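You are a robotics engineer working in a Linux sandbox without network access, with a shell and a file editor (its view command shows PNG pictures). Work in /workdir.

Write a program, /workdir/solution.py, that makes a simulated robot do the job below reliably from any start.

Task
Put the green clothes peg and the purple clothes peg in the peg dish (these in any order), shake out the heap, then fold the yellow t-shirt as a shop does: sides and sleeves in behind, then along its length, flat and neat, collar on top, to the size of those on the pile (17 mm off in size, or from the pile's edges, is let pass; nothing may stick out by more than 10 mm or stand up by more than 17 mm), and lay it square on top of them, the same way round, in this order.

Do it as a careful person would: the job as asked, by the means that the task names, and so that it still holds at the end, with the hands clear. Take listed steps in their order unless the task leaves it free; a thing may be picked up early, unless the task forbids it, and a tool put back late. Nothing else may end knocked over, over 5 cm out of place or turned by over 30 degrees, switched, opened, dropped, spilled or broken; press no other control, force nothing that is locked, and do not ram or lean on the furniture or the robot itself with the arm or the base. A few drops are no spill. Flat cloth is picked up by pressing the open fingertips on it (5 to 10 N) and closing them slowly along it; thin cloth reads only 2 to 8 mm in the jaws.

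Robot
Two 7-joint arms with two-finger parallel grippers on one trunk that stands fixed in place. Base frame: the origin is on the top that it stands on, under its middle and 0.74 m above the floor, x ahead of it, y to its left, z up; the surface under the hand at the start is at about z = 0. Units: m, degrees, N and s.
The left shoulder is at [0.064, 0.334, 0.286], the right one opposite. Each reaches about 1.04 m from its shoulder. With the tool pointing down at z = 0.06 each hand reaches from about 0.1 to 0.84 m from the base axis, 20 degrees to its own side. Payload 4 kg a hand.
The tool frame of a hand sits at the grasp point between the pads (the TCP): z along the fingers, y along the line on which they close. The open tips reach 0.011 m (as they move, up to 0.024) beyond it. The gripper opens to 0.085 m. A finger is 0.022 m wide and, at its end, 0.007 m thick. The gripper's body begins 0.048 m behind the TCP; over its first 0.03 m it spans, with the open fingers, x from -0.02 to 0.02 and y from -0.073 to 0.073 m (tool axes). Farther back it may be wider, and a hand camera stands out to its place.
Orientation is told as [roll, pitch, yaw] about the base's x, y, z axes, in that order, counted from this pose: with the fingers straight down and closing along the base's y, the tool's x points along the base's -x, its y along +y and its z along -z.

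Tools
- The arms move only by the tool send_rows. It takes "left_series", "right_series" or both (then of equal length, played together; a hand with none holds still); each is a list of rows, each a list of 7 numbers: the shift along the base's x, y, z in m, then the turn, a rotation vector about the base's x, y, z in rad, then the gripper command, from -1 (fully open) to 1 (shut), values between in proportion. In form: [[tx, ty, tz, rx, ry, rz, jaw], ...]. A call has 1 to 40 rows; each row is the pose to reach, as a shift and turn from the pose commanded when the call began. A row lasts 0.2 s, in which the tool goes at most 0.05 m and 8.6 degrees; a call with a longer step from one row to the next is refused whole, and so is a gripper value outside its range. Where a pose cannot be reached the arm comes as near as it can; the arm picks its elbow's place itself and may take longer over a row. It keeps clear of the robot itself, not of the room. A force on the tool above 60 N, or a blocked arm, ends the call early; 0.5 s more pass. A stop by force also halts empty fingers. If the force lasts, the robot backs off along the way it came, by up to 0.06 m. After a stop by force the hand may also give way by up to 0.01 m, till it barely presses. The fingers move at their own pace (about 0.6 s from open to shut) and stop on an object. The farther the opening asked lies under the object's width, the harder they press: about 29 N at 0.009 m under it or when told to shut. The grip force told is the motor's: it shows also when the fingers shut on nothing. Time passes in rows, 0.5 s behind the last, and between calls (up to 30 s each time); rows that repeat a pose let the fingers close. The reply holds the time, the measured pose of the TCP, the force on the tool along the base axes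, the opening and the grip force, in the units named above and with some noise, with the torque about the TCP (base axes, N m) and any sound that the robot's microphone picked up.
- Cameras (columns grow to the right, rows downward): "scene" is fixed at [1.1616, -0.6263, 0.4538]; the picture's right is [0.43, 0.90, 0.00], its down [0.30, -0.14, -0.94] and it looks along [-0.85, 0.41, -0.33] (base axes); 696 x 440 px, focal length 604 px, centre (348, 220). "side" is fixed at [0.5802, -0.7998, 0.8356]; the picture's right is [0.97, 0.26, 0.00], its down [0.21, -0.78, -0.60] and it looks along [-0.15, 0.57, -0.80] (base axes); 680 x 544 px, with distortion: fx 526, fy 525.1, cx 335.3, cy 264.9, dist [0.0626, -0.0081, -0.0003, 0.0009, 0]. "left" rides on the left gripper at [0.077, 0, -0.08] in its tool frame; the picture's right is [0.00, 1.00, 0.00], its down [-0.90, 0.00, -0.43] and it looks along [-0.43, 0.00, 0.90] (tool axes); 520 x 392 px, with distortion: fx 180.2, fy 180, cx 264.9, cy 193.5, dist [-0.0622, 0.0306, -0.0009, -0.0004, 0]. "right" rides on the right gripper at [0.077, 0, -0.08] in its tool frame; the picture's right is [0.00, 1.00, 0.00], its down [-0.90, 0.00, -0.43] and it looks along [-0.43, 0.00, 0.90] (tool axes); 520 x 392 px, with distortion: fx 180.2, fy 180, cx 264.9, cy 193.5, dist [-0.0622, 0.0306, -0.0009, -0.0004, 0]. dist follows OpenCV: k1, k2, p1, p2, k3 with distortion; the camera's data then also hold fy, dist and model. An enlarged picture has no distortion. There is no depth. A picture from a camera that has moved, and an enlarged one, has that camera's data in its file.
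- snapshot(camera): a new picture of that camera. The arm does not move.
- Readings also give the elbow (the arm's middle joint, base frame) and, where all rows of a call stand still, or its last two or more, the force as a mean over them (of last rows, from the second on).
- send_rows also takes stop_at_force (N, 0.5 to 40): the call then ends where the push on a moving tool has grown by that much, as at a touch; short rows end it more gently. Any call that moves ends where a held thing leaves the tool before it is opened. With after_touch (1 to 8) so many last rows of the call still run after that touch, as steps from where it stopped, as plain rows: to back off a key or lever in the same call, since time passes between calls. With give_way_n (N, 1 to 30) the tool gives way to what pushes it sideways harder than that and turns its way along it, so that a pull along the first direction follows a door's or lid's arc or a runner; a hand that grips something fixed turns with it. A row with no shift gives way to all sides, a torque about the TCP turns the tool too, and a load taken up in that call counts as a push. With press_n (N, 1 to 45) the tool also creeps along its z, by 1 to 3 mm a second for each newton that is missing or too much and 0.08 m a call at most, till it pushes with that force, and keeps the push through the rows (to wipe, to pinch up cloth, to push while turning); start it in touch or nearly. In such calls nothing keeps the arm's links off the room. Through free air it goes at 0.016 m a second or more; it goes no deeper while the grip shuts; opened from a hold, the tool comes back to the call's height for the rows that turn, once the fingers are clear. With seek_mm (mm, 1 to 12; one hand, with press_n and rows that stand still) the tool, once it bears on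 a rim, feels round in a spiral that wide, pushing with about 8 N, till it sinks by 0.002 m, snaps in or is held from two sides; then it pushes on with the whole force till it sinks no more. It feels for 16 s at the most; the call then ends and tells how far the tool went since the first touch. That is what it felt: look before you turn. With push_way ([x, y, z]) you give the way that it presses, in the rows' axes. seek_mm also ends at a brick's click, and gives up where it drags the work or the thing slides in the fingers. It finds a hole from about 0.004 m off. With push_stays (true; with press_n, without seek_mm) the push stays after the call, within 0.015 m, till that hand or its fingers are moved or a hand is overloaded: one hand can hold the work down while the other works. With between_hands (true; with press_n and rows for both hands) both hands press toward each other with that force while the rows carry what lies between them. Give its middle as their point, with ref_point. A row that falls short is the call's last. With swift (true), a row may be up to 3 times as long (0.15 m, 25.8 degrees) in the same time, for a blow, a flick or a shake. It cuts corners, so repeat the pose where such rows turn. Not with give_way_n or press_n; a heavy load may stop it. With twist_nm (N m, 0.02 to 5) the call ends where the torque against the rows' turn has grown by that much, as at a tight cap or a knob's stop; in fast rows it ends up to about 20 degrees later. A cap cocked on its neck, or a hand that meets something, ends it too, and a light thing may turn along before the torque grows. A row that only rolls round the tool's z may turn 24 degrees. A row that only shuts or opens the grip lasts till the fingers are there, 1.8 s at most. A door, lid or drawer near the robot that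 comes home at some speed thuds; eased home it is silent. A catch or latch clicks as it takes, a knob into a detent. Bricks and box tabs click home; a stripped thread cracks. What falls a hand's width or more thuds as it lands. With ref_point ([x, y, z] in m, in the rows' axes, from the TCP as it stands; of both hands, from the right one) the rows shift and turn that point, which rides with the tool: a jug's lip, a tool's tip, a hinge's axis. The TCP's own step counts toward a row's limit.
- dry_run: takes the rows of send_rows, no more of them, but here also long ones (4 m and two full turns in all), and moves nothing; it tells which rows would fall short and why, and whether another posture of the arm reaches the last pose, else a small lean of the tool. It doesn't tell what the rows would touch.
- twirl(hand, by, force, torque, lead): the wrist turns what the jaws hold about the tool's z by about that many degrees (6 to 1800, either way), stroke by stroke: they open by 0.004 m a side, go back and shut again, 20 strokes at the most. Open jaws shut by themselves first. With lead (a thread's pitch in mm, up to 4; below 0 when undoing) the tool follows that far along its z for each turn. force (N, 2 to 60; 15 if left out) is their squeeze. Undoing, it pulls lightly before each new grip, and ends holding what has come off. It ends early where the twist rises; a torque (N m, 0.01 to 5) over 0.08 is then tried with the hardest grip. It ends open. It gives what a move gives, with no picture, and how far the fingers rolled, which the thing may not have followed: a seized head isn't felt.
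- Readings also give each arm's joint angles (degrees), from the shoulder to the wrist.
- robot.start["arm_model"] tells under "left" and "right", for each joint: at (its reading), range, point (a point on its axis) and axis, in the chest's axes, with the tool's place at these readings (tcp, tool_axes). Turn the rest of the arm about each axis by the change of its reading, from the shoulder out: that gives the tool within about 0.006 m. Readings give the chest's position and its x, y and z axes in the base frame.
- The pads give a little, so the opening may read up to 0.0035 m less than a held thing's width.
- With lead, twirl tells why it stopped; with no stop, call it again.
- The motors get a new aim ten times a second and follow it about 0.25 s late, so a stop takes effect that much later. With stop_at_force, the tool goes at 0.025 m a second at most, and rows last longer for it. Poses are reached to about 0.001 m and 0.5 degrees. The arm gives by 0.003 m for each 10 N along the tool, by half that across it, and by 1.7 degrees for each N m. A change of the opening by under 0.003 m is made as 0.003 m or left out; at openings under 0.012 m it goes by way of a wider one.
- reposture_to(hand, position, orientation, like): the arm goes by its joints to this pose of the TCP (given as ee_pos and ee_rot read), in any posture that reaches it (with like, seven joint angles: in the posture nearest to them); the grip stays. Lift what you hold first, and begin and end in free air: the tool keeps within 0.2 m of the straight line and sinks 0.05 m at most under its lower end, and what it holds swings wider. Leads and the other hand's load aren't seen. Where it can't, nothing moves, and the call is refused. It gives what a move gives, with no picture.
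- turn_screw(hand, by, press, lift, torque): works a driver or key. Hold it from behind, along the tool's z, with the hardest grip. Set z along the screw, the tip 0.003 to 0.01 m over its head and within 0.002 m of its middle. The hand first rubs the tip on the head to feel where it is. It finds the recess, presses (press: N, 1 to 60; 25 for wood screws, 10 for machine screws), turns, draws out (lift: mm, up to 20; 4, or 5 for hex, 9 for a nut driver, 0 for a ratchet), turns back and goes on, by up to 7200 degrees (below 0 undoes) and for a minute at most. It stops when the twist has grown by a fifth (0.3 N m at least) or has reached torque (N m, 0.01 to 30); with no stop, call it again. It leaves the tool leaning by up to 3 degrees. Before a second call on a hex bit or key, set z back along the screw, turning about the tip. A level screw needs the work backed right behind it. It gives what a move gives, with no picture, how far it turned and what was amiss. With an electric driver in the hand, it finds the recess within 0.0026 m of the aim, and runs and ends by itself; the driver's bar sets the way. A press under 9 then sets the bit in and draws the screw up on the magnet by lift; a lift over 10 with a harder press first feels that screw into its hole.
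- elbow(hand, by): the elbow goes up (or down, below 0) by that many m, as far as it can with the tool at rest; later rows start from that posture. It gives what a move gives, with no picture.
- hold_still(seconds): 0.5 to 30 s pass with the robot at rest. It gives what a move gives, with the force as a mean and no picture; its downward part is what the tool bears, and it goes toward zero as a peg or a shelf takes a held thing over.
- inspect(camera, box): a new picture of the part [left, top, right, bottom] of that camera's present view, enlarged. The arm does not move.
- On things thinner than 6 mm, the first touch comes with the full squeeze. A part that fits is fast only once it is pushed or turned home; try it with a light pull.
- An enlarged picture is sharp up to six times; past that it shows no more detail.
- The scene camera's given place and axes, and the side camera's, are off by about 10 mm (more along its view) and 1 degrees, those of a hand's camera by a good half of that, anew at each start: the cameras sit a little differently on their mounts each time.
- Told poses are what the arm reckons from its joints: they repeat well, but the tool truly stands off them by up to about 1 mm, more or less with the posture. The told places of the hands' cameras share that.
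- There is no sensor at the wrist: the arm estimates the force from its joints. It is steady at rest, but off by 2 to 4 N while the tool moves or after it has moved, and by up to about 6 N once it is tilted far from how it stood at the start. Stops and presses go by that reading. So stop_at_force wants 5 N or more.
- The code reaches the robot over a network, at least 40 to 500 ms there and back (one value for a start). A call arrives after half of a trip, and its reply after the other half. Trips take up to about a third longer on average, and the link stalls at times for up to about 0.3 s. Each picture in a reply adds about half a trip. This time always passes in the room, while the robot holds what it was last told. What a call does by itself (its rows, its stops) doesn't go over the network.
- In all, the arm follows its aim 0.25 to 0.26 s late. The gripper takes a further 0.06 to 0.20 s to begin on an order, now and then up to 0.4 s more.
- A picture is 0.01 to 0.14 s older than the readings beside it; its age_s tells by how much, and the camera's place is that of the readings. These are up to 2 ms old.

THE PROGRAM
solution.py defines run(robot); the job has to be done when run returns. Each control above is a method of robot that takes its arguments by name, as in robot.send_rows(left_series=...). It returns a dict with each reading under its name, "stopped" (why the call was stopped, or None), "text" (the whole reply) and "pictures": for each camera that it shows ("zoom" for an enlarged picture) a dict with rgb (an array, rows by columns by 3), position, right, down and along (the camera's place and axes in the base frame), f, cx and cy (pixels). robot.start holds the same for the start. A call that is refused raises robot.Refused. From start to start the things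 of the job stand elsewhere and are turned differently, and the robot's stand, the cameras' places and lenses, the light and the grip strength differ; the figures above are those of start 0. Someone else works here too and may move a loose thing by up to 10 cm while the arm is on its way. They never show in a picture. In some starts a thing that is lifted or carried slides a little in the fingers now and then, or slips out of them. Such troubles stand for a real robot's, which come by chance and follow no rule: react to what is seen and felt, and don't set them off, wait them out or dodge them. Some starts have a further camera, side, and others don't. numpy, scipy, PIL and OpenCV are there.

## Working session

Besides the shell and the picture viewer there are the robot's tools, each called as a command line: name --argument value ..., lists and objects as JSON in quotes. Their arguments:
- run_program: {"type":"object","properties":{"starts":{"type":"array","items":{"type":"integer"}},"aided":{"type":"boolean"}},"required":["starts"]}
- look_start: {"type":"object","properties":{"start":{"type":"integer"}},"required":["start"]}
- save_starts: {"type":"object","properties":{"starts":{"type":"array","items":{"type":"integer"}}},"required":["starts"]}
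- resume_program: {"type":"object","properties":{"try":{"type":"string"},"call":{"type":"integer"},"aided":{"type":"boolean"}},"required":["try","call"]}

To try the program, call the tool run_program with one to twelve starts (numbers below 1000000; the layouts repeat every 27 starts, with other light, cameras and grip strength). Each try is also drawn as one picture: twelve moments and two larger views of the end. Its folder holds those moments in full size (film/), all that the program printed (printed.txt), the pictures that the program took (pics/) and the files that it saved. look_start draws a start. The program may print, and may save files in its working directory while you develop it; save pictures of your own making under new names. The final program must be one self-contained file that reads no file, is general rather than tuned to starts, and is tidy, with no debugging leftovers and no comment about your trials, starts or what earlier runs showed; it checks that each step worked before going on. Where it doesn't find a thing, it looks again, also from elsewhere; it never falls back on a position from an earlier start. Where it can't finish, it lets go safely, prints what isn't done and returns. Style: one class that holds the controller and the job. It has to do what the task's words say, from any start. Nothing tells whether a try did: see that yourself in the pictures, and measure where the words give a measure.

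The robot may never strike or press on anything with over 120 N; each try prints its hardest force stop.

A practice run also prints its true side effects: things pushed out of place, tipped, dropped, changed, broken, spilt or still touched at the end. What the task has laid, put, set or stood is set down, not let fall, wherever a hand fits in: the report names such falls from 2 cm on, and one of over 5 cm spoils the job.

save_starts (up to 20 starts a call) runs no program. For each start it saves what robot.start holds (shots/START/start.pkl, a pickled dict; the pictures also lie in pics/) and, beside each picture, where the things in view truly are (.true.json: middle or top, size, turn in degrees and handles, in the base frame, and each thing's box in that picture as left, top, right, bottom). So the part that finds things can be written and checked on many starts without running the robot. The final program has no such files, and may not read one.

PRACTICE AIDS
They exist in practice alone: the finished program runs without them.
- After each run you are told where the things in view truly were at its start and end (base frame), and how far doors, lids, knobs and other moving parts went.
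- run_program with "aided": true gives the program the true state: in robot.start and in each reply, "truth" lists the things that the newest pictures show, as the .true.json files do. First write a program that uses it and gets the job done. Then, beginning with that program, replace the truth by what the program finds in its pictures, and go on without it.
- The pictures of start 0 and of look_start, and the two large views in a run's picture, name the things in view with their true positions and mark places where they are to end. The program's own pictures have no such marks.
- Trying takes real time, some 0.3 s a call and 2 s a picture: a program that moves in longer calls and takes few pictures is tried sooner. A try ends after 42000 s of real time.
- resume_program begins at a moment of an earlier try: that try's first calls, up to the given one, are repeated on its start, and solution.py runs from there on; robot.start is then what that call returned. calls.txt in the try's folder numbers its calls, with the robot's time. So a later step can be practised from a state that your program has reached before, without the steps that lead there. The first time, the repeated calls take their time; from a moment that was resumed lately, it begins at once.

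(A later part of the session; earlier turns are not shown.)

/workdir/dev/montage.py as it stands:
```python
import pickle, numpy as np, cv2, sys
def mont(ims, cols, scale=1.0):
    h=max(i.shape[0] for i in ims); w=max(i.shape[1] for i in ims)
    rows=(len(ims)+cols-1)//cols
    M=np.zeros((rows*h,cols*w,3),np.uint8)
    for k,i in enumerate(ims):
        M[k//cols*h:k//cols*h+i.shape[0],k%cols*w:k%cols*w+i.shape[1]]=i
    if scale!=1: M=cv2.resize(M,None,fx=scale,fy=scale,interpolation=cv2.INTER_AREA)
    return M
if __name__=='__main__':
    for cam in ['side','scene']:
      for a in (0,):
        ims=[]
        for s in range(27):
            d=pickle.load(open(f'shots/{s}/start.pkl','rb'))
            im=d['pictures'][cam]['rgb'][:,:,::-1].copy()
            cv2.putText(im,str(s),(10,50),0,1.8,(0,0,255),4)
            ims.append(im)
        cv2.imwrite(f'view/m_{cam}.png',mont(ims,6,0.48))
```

run_program --starts '[56,74,46,69,80,30]'

```text
start 56: the program ran to its end; ended at 482 s after 247 calls; force stops 0; side effects: none; picture: runs/019_start56/film.png
truly, at the start (base frame, m): green clothes peg middle [0.277, -0.633, 0.021], turned -41.0 degrees; peg dish top [0.391, -0.733, 0.016], turned 139.0 degrees; purple clothes peg middle [0.314, -0.666, 0.021], turned -41.0 degrees; yellow t-shirt middle [0.688, -0.235, 0.032], its own corners (two of the hem, then the upper outer ends) [[0.624, -0.282, 0.001], [0.681, -0.235, 0.001], [0.784, -0.29, 0.001], [0.6, -0.201, 0.001]], the middle of its top edge [0.771, -0.207, 0.005], 21% lying open; peg dish middle [0.391, -0.733, 0.027], turned -41.0 degrees; laundry board middle [0.434, -0.598, 0.006], turned -41.0 degrees; folded blue t-shirt middle [0.47, -0.56, 0.043], turned -41.0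 degrees; folded red t-shirt middle [0.473, -0.55, 0.022], turned -42.0 degrees
truly, at the end (base frame, m): green clothes peg middle [0.4, -0.722, 0.025], turned 48.0 degrees; peg dish top [0.389, -0.734, 0.016], turned 139.0 degrees; purple clothes peg middle [0.38, -0.746, 0.025], turned 49.0 degrees; yellow t-shirt middle [0.461, -0.569, 0.067], its own corners (two of the hem, then the upper outer ends) [[0.495, -0.477, 0.055], [0.554, -0.519, 0.06], [0.459, -0.534, 0.082], [0.509, -0.567, 0.072]], the middle of its top edge [0.548, -0.489, 0.055], 28% lying open; folded blue t-shirt middle [0.47, -0.56, 0.043], turned -41.0 degrees; folded red t-shirt middle [0.473, -0.55, 0.022], turned -42.0 degrees
The shirt lies on the pile, its edges within 5 mm of the others.
took 4369 s ....................................................................................................................................................................................................................................................................................................................................................................................................................................................................................................................................................................................................................................................................................................................................................................................................................................................................................................................................................................................................................................................................................................................................................................................................................................................................................................................................................

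start 74: the program ran to its end; ended at 644 s after 266 calls; force stops 0; side effects: none; picture: runs/019_start74/film.png
truly, at the start (base frame, m): green clothes peg middle [0.097, -0.642, 0.018], turned -66.0 degrees; peg dish top [0.212, -0.704, 0.016], turned 144.0 degrees; purple clothes peg middle [0.154, -0.649, 0.018], turned 129.0 degrees; yellow t-shirt middle [0.544, -0.288, 0.032], its own corners (two of the hem, then the upper outer ends) [[0.49, -0.346, 0.001], [0.537, -0.29, 0.001], [0.648, -0.327, 0.001], [0.452, -0.269, 0.001]], the middle of its top edge [0.622, -0.248, 0.005], 21% lying open; peg dish middle [0.212, -0.704, 0.027], turned -36.0 degrees; laundry board middle [0.243, -0.566, 0.006], turned -36.0 degrees; folded blue t-shirt middle [0.275, -0.525, 0.043], turned -35.0 degrees; folded red t-shirt middle [0.275, -0.513, 0.022], turned -37.0 degrees
truly, at the end (base frame, m): green clothes peg middle [0.219, -0.692, 0.022], turned 30.0 degrees; peg dish top [0.21, -0.706, 0.016], turned 145.0 degrees; purple clothes peg middle [0.201, -0.717, 0.022], turned -161.0 degrees; yellow t-shirt middle [0.259, -0.542, 0.066], its own corners (two of the hem, then the upper outer ends) [[0.275, -0.471, 0.055], [0.346, -0.495, 0.057], [0.243, -0.49, 0.072], [0.315, -0.542, 0.069]], the middle of its top edge [0.336, -0.441, 0.055], 28% lying open; folded blue t-shirt middle [0.275, -0.526, 0.043], turned -35.0 degrees; folded red t-shirt middle [0.275, -0.513, 0.022], turned -37.0 degrees
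The shirt lies on the pile, its edges within 9 mm of the others.
took 5442 s ....................................................................................................................................................................................................................................................................................................................................................................................................................................................................................................................................................................................................................................................................................................................................................................................................................................................................................................................................................................................................................................................................................................................................................................................................................................................................................................................................................

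start 46: the program ran to its end; ended at 512 s after 267 calls; force stops 0; side effects: none; picture: runs/019_start46/film.png
truly, at the start (base frame, m): green clothes peg middle [0.097, -0.573, 0.021], turned -55.0 degrees; peg dish top [0.184, -0.698, 0.016], turned 125.0 degrees; purple clothes peg middle [0.136, -0.623, 0.018], turned 98.0 degrees; yellow t-shirt middle [0.577, -0.284, 0.032], its own corners (two of the hem, then the upper outer ends) [[0.543, -0.356, 0.001], [0.57, -0.288, 0.001], [0.687, -0.286, 0.001], [0.483, -0.296, 0.001]], the middle of its top edge [0.636, -0.22, 0.005], 20% lying open; peg dish middle [0.184, -0.698, 0.027], turned -55.0 degrees; laundry board middle [0.258, -0.577, 0.006], turned -55.0 degrees; folded blue t-shirt middle [0.302, -0.55, 0.043], turned -55.0 degrees
truly, at the end (base frame, m): green clothes peg middle [0.199, -0.686, 0.025], turned 32.0 degrees; peg dish top [0.18, -0.701, 0.016], turned 125.0 degrees; purple clothes peg middle [0.167, -0.706, 0.022], turned 83.0 degrees; yellow t-shirt middle [0.288, -0.558, 0.066], its own corners (two of the hem, then the upper outer ends) [[0.33, -0.488, 0.058], [0.383, -0.531, 0.058], [0.271, -0.502, 0.062], [0.352, -0.575, 0.072]], the middle of its top edge [0.398, -0.493, 0.055], 28% lying open; folded blue t-shirt middle [0.302, -0.55, 0.043], turned -55.0 degrees; folded red t-shirt middle [0.311, -0.549, 0.022], turned -56.0 degrees
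The shirt lies on the pile, its edges within 5 mm of the others.
took 4678 s ....................................................................................................................................................................................................................................................................................................................................................................................................................................................................................................................................................................................................................................................................................................................................................................................................................................................................................................................................................................................................................................................................................................................................................................................................................................................................................................................................................

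start 69: the program ran to its end; ended at 442 s after 243 calls; force stops 0; side effects: none; picture: runs/019_start69/film.png
truly, at the start (base frame, m): green clothes peg middle [0.262, -0.584, 0.021], turned -47.0 degrees; peg dish top [0.366, -0.694, 0.016], turned 133.0 degrees; purple clothes peg middle [0.296, -0.62, 0.021], turned -47.0 degrees; yellow t-shirt middle [0.71, -0.236, 0.032], its own corners (two of the hem, then the upper outer ends) [[0.651, -0.29, 0.001], [0.703, -0.238, 0.001], [0.81, -0.282, 0.001], [0.619, -0.211, 0.001]], the middle of its top edge [0.79, -0.201, 0.005], 21% lying open; peg dish middle [0.366, -0.694, 0.027], turned -47.0 degrees; laundry board middle [0.422, -0.563, 0.006], turned -47.0 degrees; folded blue t-shirt middle [0.461, -0.53, 0.043], turned -46.0 degrees; folded red t-shirt middle [0.466, -0.525, 0.022], turned -47.0 degrees
truly, at the end (base frame, m): green clothes peg middle [0.376, -0.681, 0.025], turned 41.0 degrees; peg dish top [0.365, -0.696, 0.016], turned 134.0 degrees; purple clothes peg middle [0.353, -0.705, 0.025], turned 44.0 degrees; yellow t-shirt middle [0.453, -0.537, 0.066], its own corners (two of the hem, then the upper outer ends) [[0.499, -0.451, 0.055], [0.545, -0.505, 0.061], [0.467, -0.488, 0.074], [0.502, -0.539, 0.064]], the middle of its top edge [0.542, -0.461, 0.055], 28% lying open; folded blue t-shirt middle [0.461, -0.53, 0.043], turned -46.0 degrees; folded red t-shirt middle [0.466, -0.525, 0.022], turned -47.0 degrees; laundry board middle [0.422, -0.563, 0.006], turned -47.0 degrees
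The shirt lies on the pile, its edges within 5 mm of the others.
took 4126 s ....................................................................................................................................................................................................................................................................................................................................................................................................................................................................................................................................................................................................................................................................................................................................................................................................................................................................................................................................................................................................................................................................................................................................................................................................................................................................................................................................................

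start 80: the program ran to its end; ended at 449 s after 263 calls; force stops 0; side effects: kite tee on the floor; picture: runs/019_start80/film.png
truly, at the start (base frame, m): green clothes peg middle [0.252, -0.296, 0.018], turned 133.0 degrees; peg dish top [0.422, -0.315, 0.016], turned 169.0 degrees; purple clothes peg middle [0.322, -0.296, 0.021], turned -11.0 degrees; yellow t-shirt middle [0.297, 0.238, 0.032], its own corners (two of the hem, then the upper outer ends) [[0.313, 0.16, 0.001], [0.295, 0.23, 0.001], [0.388, 0.3, 0.001], [0.229, 0.173, 0.001]], the middle of its top edge [0.308, 0.324, 0.005], 21% lying open; peg dish middle [0.422, -0.315, 0.027], turned -11.0 degrees; folded blue t-shirt middle [0.402, -0.127, 0.043], turned -10.0 degrees; laundry board middle [0.39, -0.177, 0.006], turned -11.0 degrees; folded red t-shirt middle [0.408, -0.12, 0.022], turned -12.0 degrees
truly, at the end (base frame, m): green clothes peg middle [0.424, -0.292, 0.022], turned 54.0 degrees; peg dish top [0.422, -0.311, 0.016], turned 169.0 degrees; purple clothes peg middle [0.418, -0.324, 0.025], turned -101.0 degrees; yellow t-shirt middle [0.625, 0.219, -0.723], its own corners (two of the hem, then the upper outer ends) [[0.646, 0.434, -0.728], [0.725, 0.296, -0.738], [0.673, 0.193, -0.703], [0.655, 0.26, -0.737]], the middle of its top edge [0.576, 0.23, -0.698], 31% lying open; peg dish middle [0.422, -0.311, 0.027], turned -11.0 degrees; folded blue t-shirt middle [0.402, -0.127, 0.043], turned -10.0 degrees; laundry board middle [0.39, -0.177, 0.006], turned -11.0 degrees; folded red t-shirt middle [0.408, -0.12, 0.022], turned -12.0 degrees
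Beginning the shirt again: the yellow thing is not to be found.
Beginning the shirt again: the yellow thing is not to be found.
Not done: folding the shirt onto the pile (the yellow thing is not to be found).
took 2191 s ....................................................................................................................................................................................................................................................................................................................................................................................................................................................................................................................................................................................................................................................................................................................................................................................................................................................................................................................................................................................................................................................................................................................................................................................................................................................................................................................................................

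start 30: the program ran to its end; ended at 470 s after 254 calls; force stops 0; side effects: none; picture: runs/019_start30/film.png
truly, at the start (base frame, m): green clothes peg middle [0.506, -0.321, 0.021], turned 22.0 degrees; peg dish top [0.648, -0.265, 0.016], turned -158.0 degrees; purple clothes peg middle [0.553, -0.302, 0.021], turned 22.0 degrees; yellow t-shirt middle [0.557, 0.213, 0.032], its own corners (two of the hem, then the upper outer ends) [[0.589, 0.141, 0.001], [0.556, 0.206, 0.001], [0.633, 0.294, 0.001], [0.504, 0.135, 0.001]], the middle of its top edge [0.549, 0.3, 0.005], 21% lying open; folded blue t-shirt middle [0.53, -0.116, 0.043], turned 22.0 degrees; folded red t-shirt middle [0.527, -0.11, 0.022], turned 21.0 degrees; laundry board middle [0.547, -0.165, 0.006], turned 22.0 degrees; peg dish middle [0.648, -0.265, 0.027], turned 22.0 degrees
truly, at the end (base frame, m): green clothes peg middle [0.653, -0.279, 0.025], turned 115.0 degrees; peg dish top [0.647, -0.263, 0.016], turned -159.0 degrees; purple clothes peg middle [0.642, -0.249, 0.025], turned 112.0 degrees; yellow t-shirt middle [0.545, -0.133, 0.067], its own corners (two of the hem, then the upper outer ends) [[0.454, -0.047, 0.061], [0.555, -0.054, 0.055], [0.524, -0.104, 0.066], [0.605, -0.101, 0.067]], the middle of its top edge [0.498, -0.024, 0.055], 26% lying open; folded blue t-shirt middle [0.53, -0.116, 0.043], turned 22.0 degrees; laundry board middle [0.547, -0.165, 0.006], turned 22.0 degrees; folded red t-shirt middle [0.527, -0.11, 0.022], turned 21.0 degrees; peg dish middle [0.647, -0.263, 0.027], turned 21.0 degrees
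The shirt lies on the pile, its edges within 9 mm of the others.
took 4423 s ....................................................................................................................................................................................................................................................................................................................................................................................................................................................................................................................................................................................................................................................................................................................................................................................................................................................................................................................................................................................................................................................................................................................................................................................................................................................................................................................................................
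```

```bash
cd /workdir; grep -n -A40 "\] sites" runs/019_start80/log.txt | head -48 | sed 's/  */ /g' | cut -c1-520; cd dev; python3 rev.py 019_start80,017_start53 a,side,scene 0 330
```

```text
52:[500s t=128.5] sites [(4.34, [0.562, 0.165, 165.0]), (5.53, [0.451, 0.241, -150.0]), (5.81, [0.582, 0.25, -180.0]), (6.37, [0.582, 0.238, -180.0]), (6.76, [0.136, 0.036, 45.0]), (6.77, [0.137, 0.046, 30.0]), (6.79, [0.363, 0.03, 90.0])]
53-[555s t=160.4] go 6 l [0.244, 0.215, 0.261, 7.255, 3.37, 204.917, 0.085] F[-0.3, -0.6, -0.1] g0.0852 J[17, -13, -19, 124, 3, 64, -62] r [0.34, -0.113, 0.382, 7.743, -2.013, 165.427, 0.085] F[-2.1, 0.0, 0.9] g0.0852 J[29, 2, -15, 88, 7, 84, -59]
54-[564s t=161.4] shirt [ 0.386 0.2218 138.1869] body [0.0365 0.1105 0.2499] sleeves 0.24985735926352096 hem False up False [(2.92, 0.284, 0.23, 111, 99, 0.037), (3.35, 0.34, 0.248, 104, 99, 0.043)]
55-[567s t=161.4] lay 2.7267601796244874 [array([ 0.3812, 0.2913, -142.3809]), array([ 0.2316, 0.1708, 37.6191])] [ 0.6093 0.2125 -180. ]
56-[622s t=183.2] go 20 l [0.214, 0.147, 0.083, 9.505, 7.325, 307.619, 0.038] F[0.2, -0.8, 1.5] g0.0384 J[118, 27, 70, 141, -25, 30, -155] r [0.407, 0.29, 0.081, -7.325, 9.505, 307.619, 0.038] F[-0.5, 1.9, 1.9] g0.0384 J[47, 67, -33, 36, 20, 75, 63]
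57-[627s t=184.2] edge left 41 1.0
58-[628s t=184.2] edge right 41 2.23606797749979
59-[631s t=185.5] pinch 2 l [0.216, 0.159, 0.034, 5.843, 12.077, 307.619, 0.038] F[-0.4, 0.1, 0.5] g0.0384 J[101, 35, 53, 139, -35, 28, -146] r [0.397, 0.304, 0.032, -7.325, 9.505, 307.619, 0.038] F[-0.2, -1.4, 0.7] g0.0384 J[48, 71, -32, 37, 20, 71, 63]
60-[653s t=186.8] pinch 4 l [0.216, 0.159, 0.004, 1.09, 8.415, 307.619, 0.038] F[-1.2, 0.3, 5.2] g0.0384 J[83, 36, 38, 141, -46, 21, -132] r [0.397, 0.304, 0.002, -7.325, 9.505, 307.619, 0.038] F[0.5, 0.0, 6.3] g0.0384 J[48, 73, -32, 38, 20, 68, 63]
61-[724s t=188.4] pinch 5 l [0.231, 0.17, 0.002, 1.09, 8.415, 307.619, 0.0] F[-1.9, -2.3, 5.2] g0.002 J[79, 35, 38, 141, -45, 20, -128] r [0.382, 0.292, 0.002, -7.325, 9.505, 307.619, 0.0] F[1.1, 1.0, 4.1] g0.002 J[47, 69, -31, 46, 21, 63, 61]
62-[887s t=192.4] draw_out 11 l [0.206, 0.241, 0.36, 0.717, -1.557, 257.92, 0.0] F[0.5, -0.9, 0.7] g0.002 J[89, -29, 27, 109, 13, 94, -140] r [0.379, 0.206, 0.36, 8.53, 7.992, 257.92, 0.0] F[-0.5, 0.0, 1.0] g0.002 J[54, 38, -19, 40, 17, 92, 11]
63-[998s t=195.2] draw_out 11 l [0.269, 0.309, 0.42, 0.0, 0.0, 178.769, 0.0] F[-1.4, -2.6, -0.1] g0.002 J[107, -36, 41, 93, 25, 113, -60] r [0.269, 0.116, 0.42, 0.129, 5.999, 178.769, 0.0] F[-0.4, -1.3, 0.4] g0.002 J[57, 22, -9, 54, 1, 98, -67]
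64-[1189s t=201.5] draw_out 8 l [0.269, 0.452, 0.42, 0.0, 0.0, 178.769, 0.0] F[-0.7, -2.5, -0.7] g0.002 J[74, -35, 47, 90, 27, 112, -20] r [0.269, -0.028, 0.42, 0.0, 0.0, 178.769, 0.0] F[-2.4, 0.3, 0.5] g0.002 J[49, 8, -7, 72, 1, 99, -57]
65-[1189s t=201.5] span 0.48
66-[1206s t=202.2] draw_out 1 l [0.269, 0.446, 0.42, 0.0, 0.0, 178.769, 0.0] F[-1.7, -1.7, 0.3] g0.002 J[73, -34, 47, 90, 26, 111, -19] r [0.269, -0.022, 0.42, 0.0, 0.0, 178.769, 0.0] F[-1.5, -0.3, 2.4] g0.002 J[49, 8, -7, 71, 1, 99, -58]
67-[1252s t=204.6] draw_out 8 l [0.269, 0.446, 0.42, 0.0, 0.0, 178.769, 0.0] F[0.6, -1.1, -0.8] g0.002 J[72, -34, 47, 90, 26, 111, -18] r [0.269, -0.022, 0.42, 0.0, 0.0, 178.769, 0.0] F[0.4, 0.6, 1.7] g0.002 J[49, 8, -7, 71, 0, 99, -57]
68-[1307s t=207.3] draw_out 9 l [0.406, 0.446, 0.194, 0.0, 0.0, 178.769, 0.0] F[-0.5, -3.5, 0.1] g0.002 J[104, -42, 89, 109, 43, 75, -26] r [0.406, -0.022, 0.194, 0.0, 0.0, 178.769, 0.0] F[-1.3, -0.7, 0.5] g0.002 J[38, 25, -3, 90, 1, 63, -43]
69-[1361s t=209.8] draw_out 9 l [0.609, 0.446, 0.005, 0.0, 0.0, 178.769, 0.0] F[-1.4, -2.1, 1.7] g0.002 J[136, -68, 115, 81, 63, 69, -26] r [0.609, -0.022, 0.005, 0.0, 0.0, 178.769, 0.0] F[-1.7, -0.7, 1.9] g0.002 J[28, 59, -1, 61, 1, 58, -31]
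70-[1394s t=211.4] release 5 l [0.61, 0.483, 0.004, 0.0, 0.0, 178.769, 0.024] F[-1.5, -1.4, 0.2] g0.024 J[133, -69, 115, 79, 63, 70, -21] r [0.61, 0.015, 0.004, 0.0, 0.0, 178.769, 0.024] F[-1.6, -1.4, 0.2] g0.024 J[31, 62, -1, 55, 1, 62, -33]
71-[1415s t=212.8] release 4 l [0.61, 0.483, 0.084, 0.0, 0.0, 178.769, 0.024] F[-0.8, -0.5, -0.4] g0.024 J[132, -63, 111, 76, 58, 78, -18] r [0.61, 0.015, 0.084, 0.0, 0.0, 178.769, 0.024] F[-1.4, 0.5, 0.8] g0.024 J[31, 56, -1, 51, 1, 71, -33]
72-[1425s t=216.4] go 14 l [0.41, 0.213, 0.44, 7.999, -0.116, 179.166, 0.085] F[-0.3, 0.0, 0.0] g0.0852 J[126, -18, 80, 79, 24, 96, -40] r [0.4, -0.3, 0.34, 0.0, 0.0, 180.0, 0.085] F[-2.0, -1.5, -0.9] g0.0852 J[5, 4, 0, 94, 0, 81, -4]
73-[1433s t=218.9] go 3 l [0.41, 0.213, 0.464, 7.999, -0.116, 179.166, 0.085] F[0.0, -1.1, -1.0] g0.0852 J[129, -18, 81, 74, 24, 101, -39] r [0.4, -0.3, 0.34, 0.0, 0.0, 180.0, 0.085] F[-2.0, -1.6, -0.8] g0.0852 J[5, 4, 0, 94, 0, 81, -4]
74-[1438s t=220.0] survey
75-[1447s t=223.7] go 14 l [0.36, 0.28, 0.4, 0.0, 12.0, 90.0, 0.085] F[-0.9, -1.2, 1.0] g0.0852 J[126, -24, 73, 89, 31, 106, 40] r [0.36, -0.28, 0.4, 0.0, -12.0, 270.0, 0.085] F[0.2, -0.6, 0.1] g0.0852 J[11, 1, -9, 87, 11, 95, 69]
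76-[1460s t=228.3] go 14 l [0.42, 0.24, 0.44, 6.0, -0.0, 180.0, 0.085] F[-0.6, -2.1, 0.4] g0.0852 J[127, -9, 101, 77, 12, 95, -23] r [0.42, -0.24, 0.44, 6.0, -0.0, 180.0, 0.085] F[-1.2, -1.0, 0.2] g0.0852 J[11, 4, -4, 75, 1, 94, -15]
77-[1470s t=231.2] go 5 l [0.54, 0.24, 0.44, 26.0, 0.0, 180.0, 0.085] F[-0.9, -0.8, 1.9] g0.0852 J[130, -11, 104, 82, 22, 71, -26] r [0.54, -0.24, 0.44, 26.0, 0.0, 180.0, 0.085] F[0.1, 0.5, 0.5] g0.0852 J[11, 5, -4, 79, 7, 69, -15]
78-[1485s t=235.8] go 14 l [0.38, 0.2, 0.4, 0.0, 0.0, 270.0, 0.085] F[-0.7, -1.8, 1.6] g0.0852 J[142, -6, 116, 84, 5, 92, -115] r [0.38, -0.2, 0.4, 0.0, 0.0, 90.0, 0.085] F[0.3, -0.6, 0.9] g0.0852 J[19, 4, -2, 83, 0, 92, -111]
79-[1500s t=241.4] go 19 l [0.34, 0.22, 0.22, 0.0, 0.0, 140.0, 0.085] F[-0.6, -1.0, 1.2] g0.0852 J[132, -10, 104, 118, 12, 59, 6] r [0.34, -0.22, 0.22, 0.0, 0.0, 220.0, 0.085] F[-0.4, 0.4, 1.6] g0.0852 J[13, 5, -8, 116, 1, 58, 17]
80-[1510s t=245.6] go 12 l [0.42, 0.32, 0.42, 10.0, 16.0, 210.0, 0.085] F[-0.3, -1.2, 1.4] g0.0852 J[111, 5, 104, 87, 11, 85, -37] r [0.42, -0.32, 0.42, 10.0, -16.0, 150.0, 0.085] F[-1.1, 0.7, 0.9] g0.0852 J[12, 1, -4, 85, 17, 88, -46]
81-[1517s t=246.7] calibrated 1174 0.0002439165981368563 {'left': array([ 0.0026, 0.002 , 0.0004, -0.0018, 0.0026, -0.0015]), 'right': array([-0.0002, -0.0031, 0.0124, -0.0012, 0.0077, -0.0075])}
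82-[1545s t=258.5] go 8 l [0.538, 0.201, 0.256, 6.543, 4.603, 215.124, 0.085] F[-0.1, -1.2, 0.9] g0.0852 J[57, 33, 64, 85, -27, 73, -26] r [0.42, -0.32, 0.42, 10.0, -16.0, 150.0, 0.085] F[-1.0, 0.6, 0.7] g0.0852 J[13, 1, -4, 85, 17, 88, -46]
83-[1554s t=261.8] go 7 l [0.53, 0.216, 0.435, 7.512, 2.752, 200.124, 0.085] F[0.2, -1.1, 0.5] g0.0852 J[49, 25, 62, 58, -21, 99, -16] r [0.42, -0.32, 0.42, 10.0, -16.0, 150.0, 0.085] F[-1.3, 0.7, 0.9] g0.0852 J[13, 1, -4, 85, 17, 88, -46]
84-[1560s t=262.8] counter [ 0.2202 -0.0038 90.2162] [0.7343 0.818 ] {'yellow': array([0.59 , 0.2377]), 'blue': array([ 0.4037, -0.1316]), 'green': array([ 0.4188, -0.2908]), 'purple': array([ 0.4188, -0.3238])} {'left': array([162.9106, 158.5625, 147.0781], dtype=float32), 'right': array([175.5625, 173.8379, 161.875 ], dtype=float32)}
85-[1567s t=266.1] go 4 l [0.526, 0.232, 0.44, 7.968, 0.715, 185.124, 0.085] F[-0.2, -1.4, 0.2] g0.0852 J[46, 22, 58, 60, -20, 98, 0] r [0.42, -0.32, 0.42, 10.0, -16.0, 150.0, 0.085] F[-0.9, 0.8, 0.8] g0.0852 J[13, 1, -4, 85, 17, 88, -46]
86-[1575s t=268.7] go 3 l [0.526, 0.232, 0.464, 7.968, 0.715, 185.124, 0.085] F[-0.5, 0.0, -0.2] g0.0852 J[44, 23, 57, 54, -20, 103, -1] r [0.42, -0.32, 0.42, 10.0, -16.0, 150.0, 0.085] F[-1.4, 0.7, 0.6] g0.0852 J[13, 1, -4, 85, 17, 88, -46]
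87-[1580s t=269.8] TROUBLE Traceback (most recent call last):
88- File "solution.py", line 1527, in tidy_shirt
89- return self.fold_shirt()
90- ~~~~~~~~~~~~~~~^^
91- File "solution.py", line 1513, in fold_shirt
92- outline, shirt = self.spread()
--
105:[1637s t=272.1] sites [(4.46, [0.562, 0.165, 165.0]), (5.53, [0.451, 0.241, -150.0]), (6.78, [0.137, 0.046, 30.0]), (6.8, [0.136, 0.036, 45.0]), (6.89, [0.363, 0.03, 90.0])]
106-[1723s t=303.8] go 6 l [0.526, 0.232, 0.261, 7.968, 0.715, 185.124, 0.085] F[0.0, -0.9, -0.4] g0.0852 J[51, 26, 57, 91, -23, 67, 4] r [0.4, -0.3, 0.34, 0.0, 0.0, 180.0, 0.085] F[0.2, -1.1, 0.5] g0.0852 J[5, 4, 0, 94, 0, 81, -4]
107-[1734s t=307.2] go 7 l [0.526, 0.232, 0.44, 7.968, 0.715, 185.124, 0.085] F[-0.2, -0.1, -0.1] g0.0852 J[46, 22, 58, 60, -20, 98, 0] r [0.4, -0.3, 0.34, 0.0, 0.0, 180.0, 0.085] F[0.5, -0.9, 0.6] g0.0852 J[5, 4, 0, 94, 0, 81, -4]
108-[1739s t=308.3] survey
109-[1749s t=312.2] go 15 l [0.36, 0.28, 0.4, 0.0, 12.0, 90.0, 0.085] F[1.2, -1.9, 0.5] g0.0852 J[60, 0, 40, 88, 11, 95, 70] r [0.36, -0.28, 0.4, 0.0, -12.0, 270.0, 0.085] F[0.2, -2.5, -0.9] g0.0852 J[11, 1, -9, 87, 11, 95, 69]
110-[1763s t=316.8] go 14 l [0.42, 0.24, 0.44, 6.0, -0.0, 180.0, 0.085] F[-1.0, -0.5, -0.4] g0.0852 J[59, 4, 50, 77, -2, 94, -9] r [0.42, -0.24, 0.44, 6.0, -0.0, 180.0, 0.085] F[-1.2, -1.6, 2.9] g0.0852 J[11, 4, -4, 76, 2, 94, -15]
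20
```

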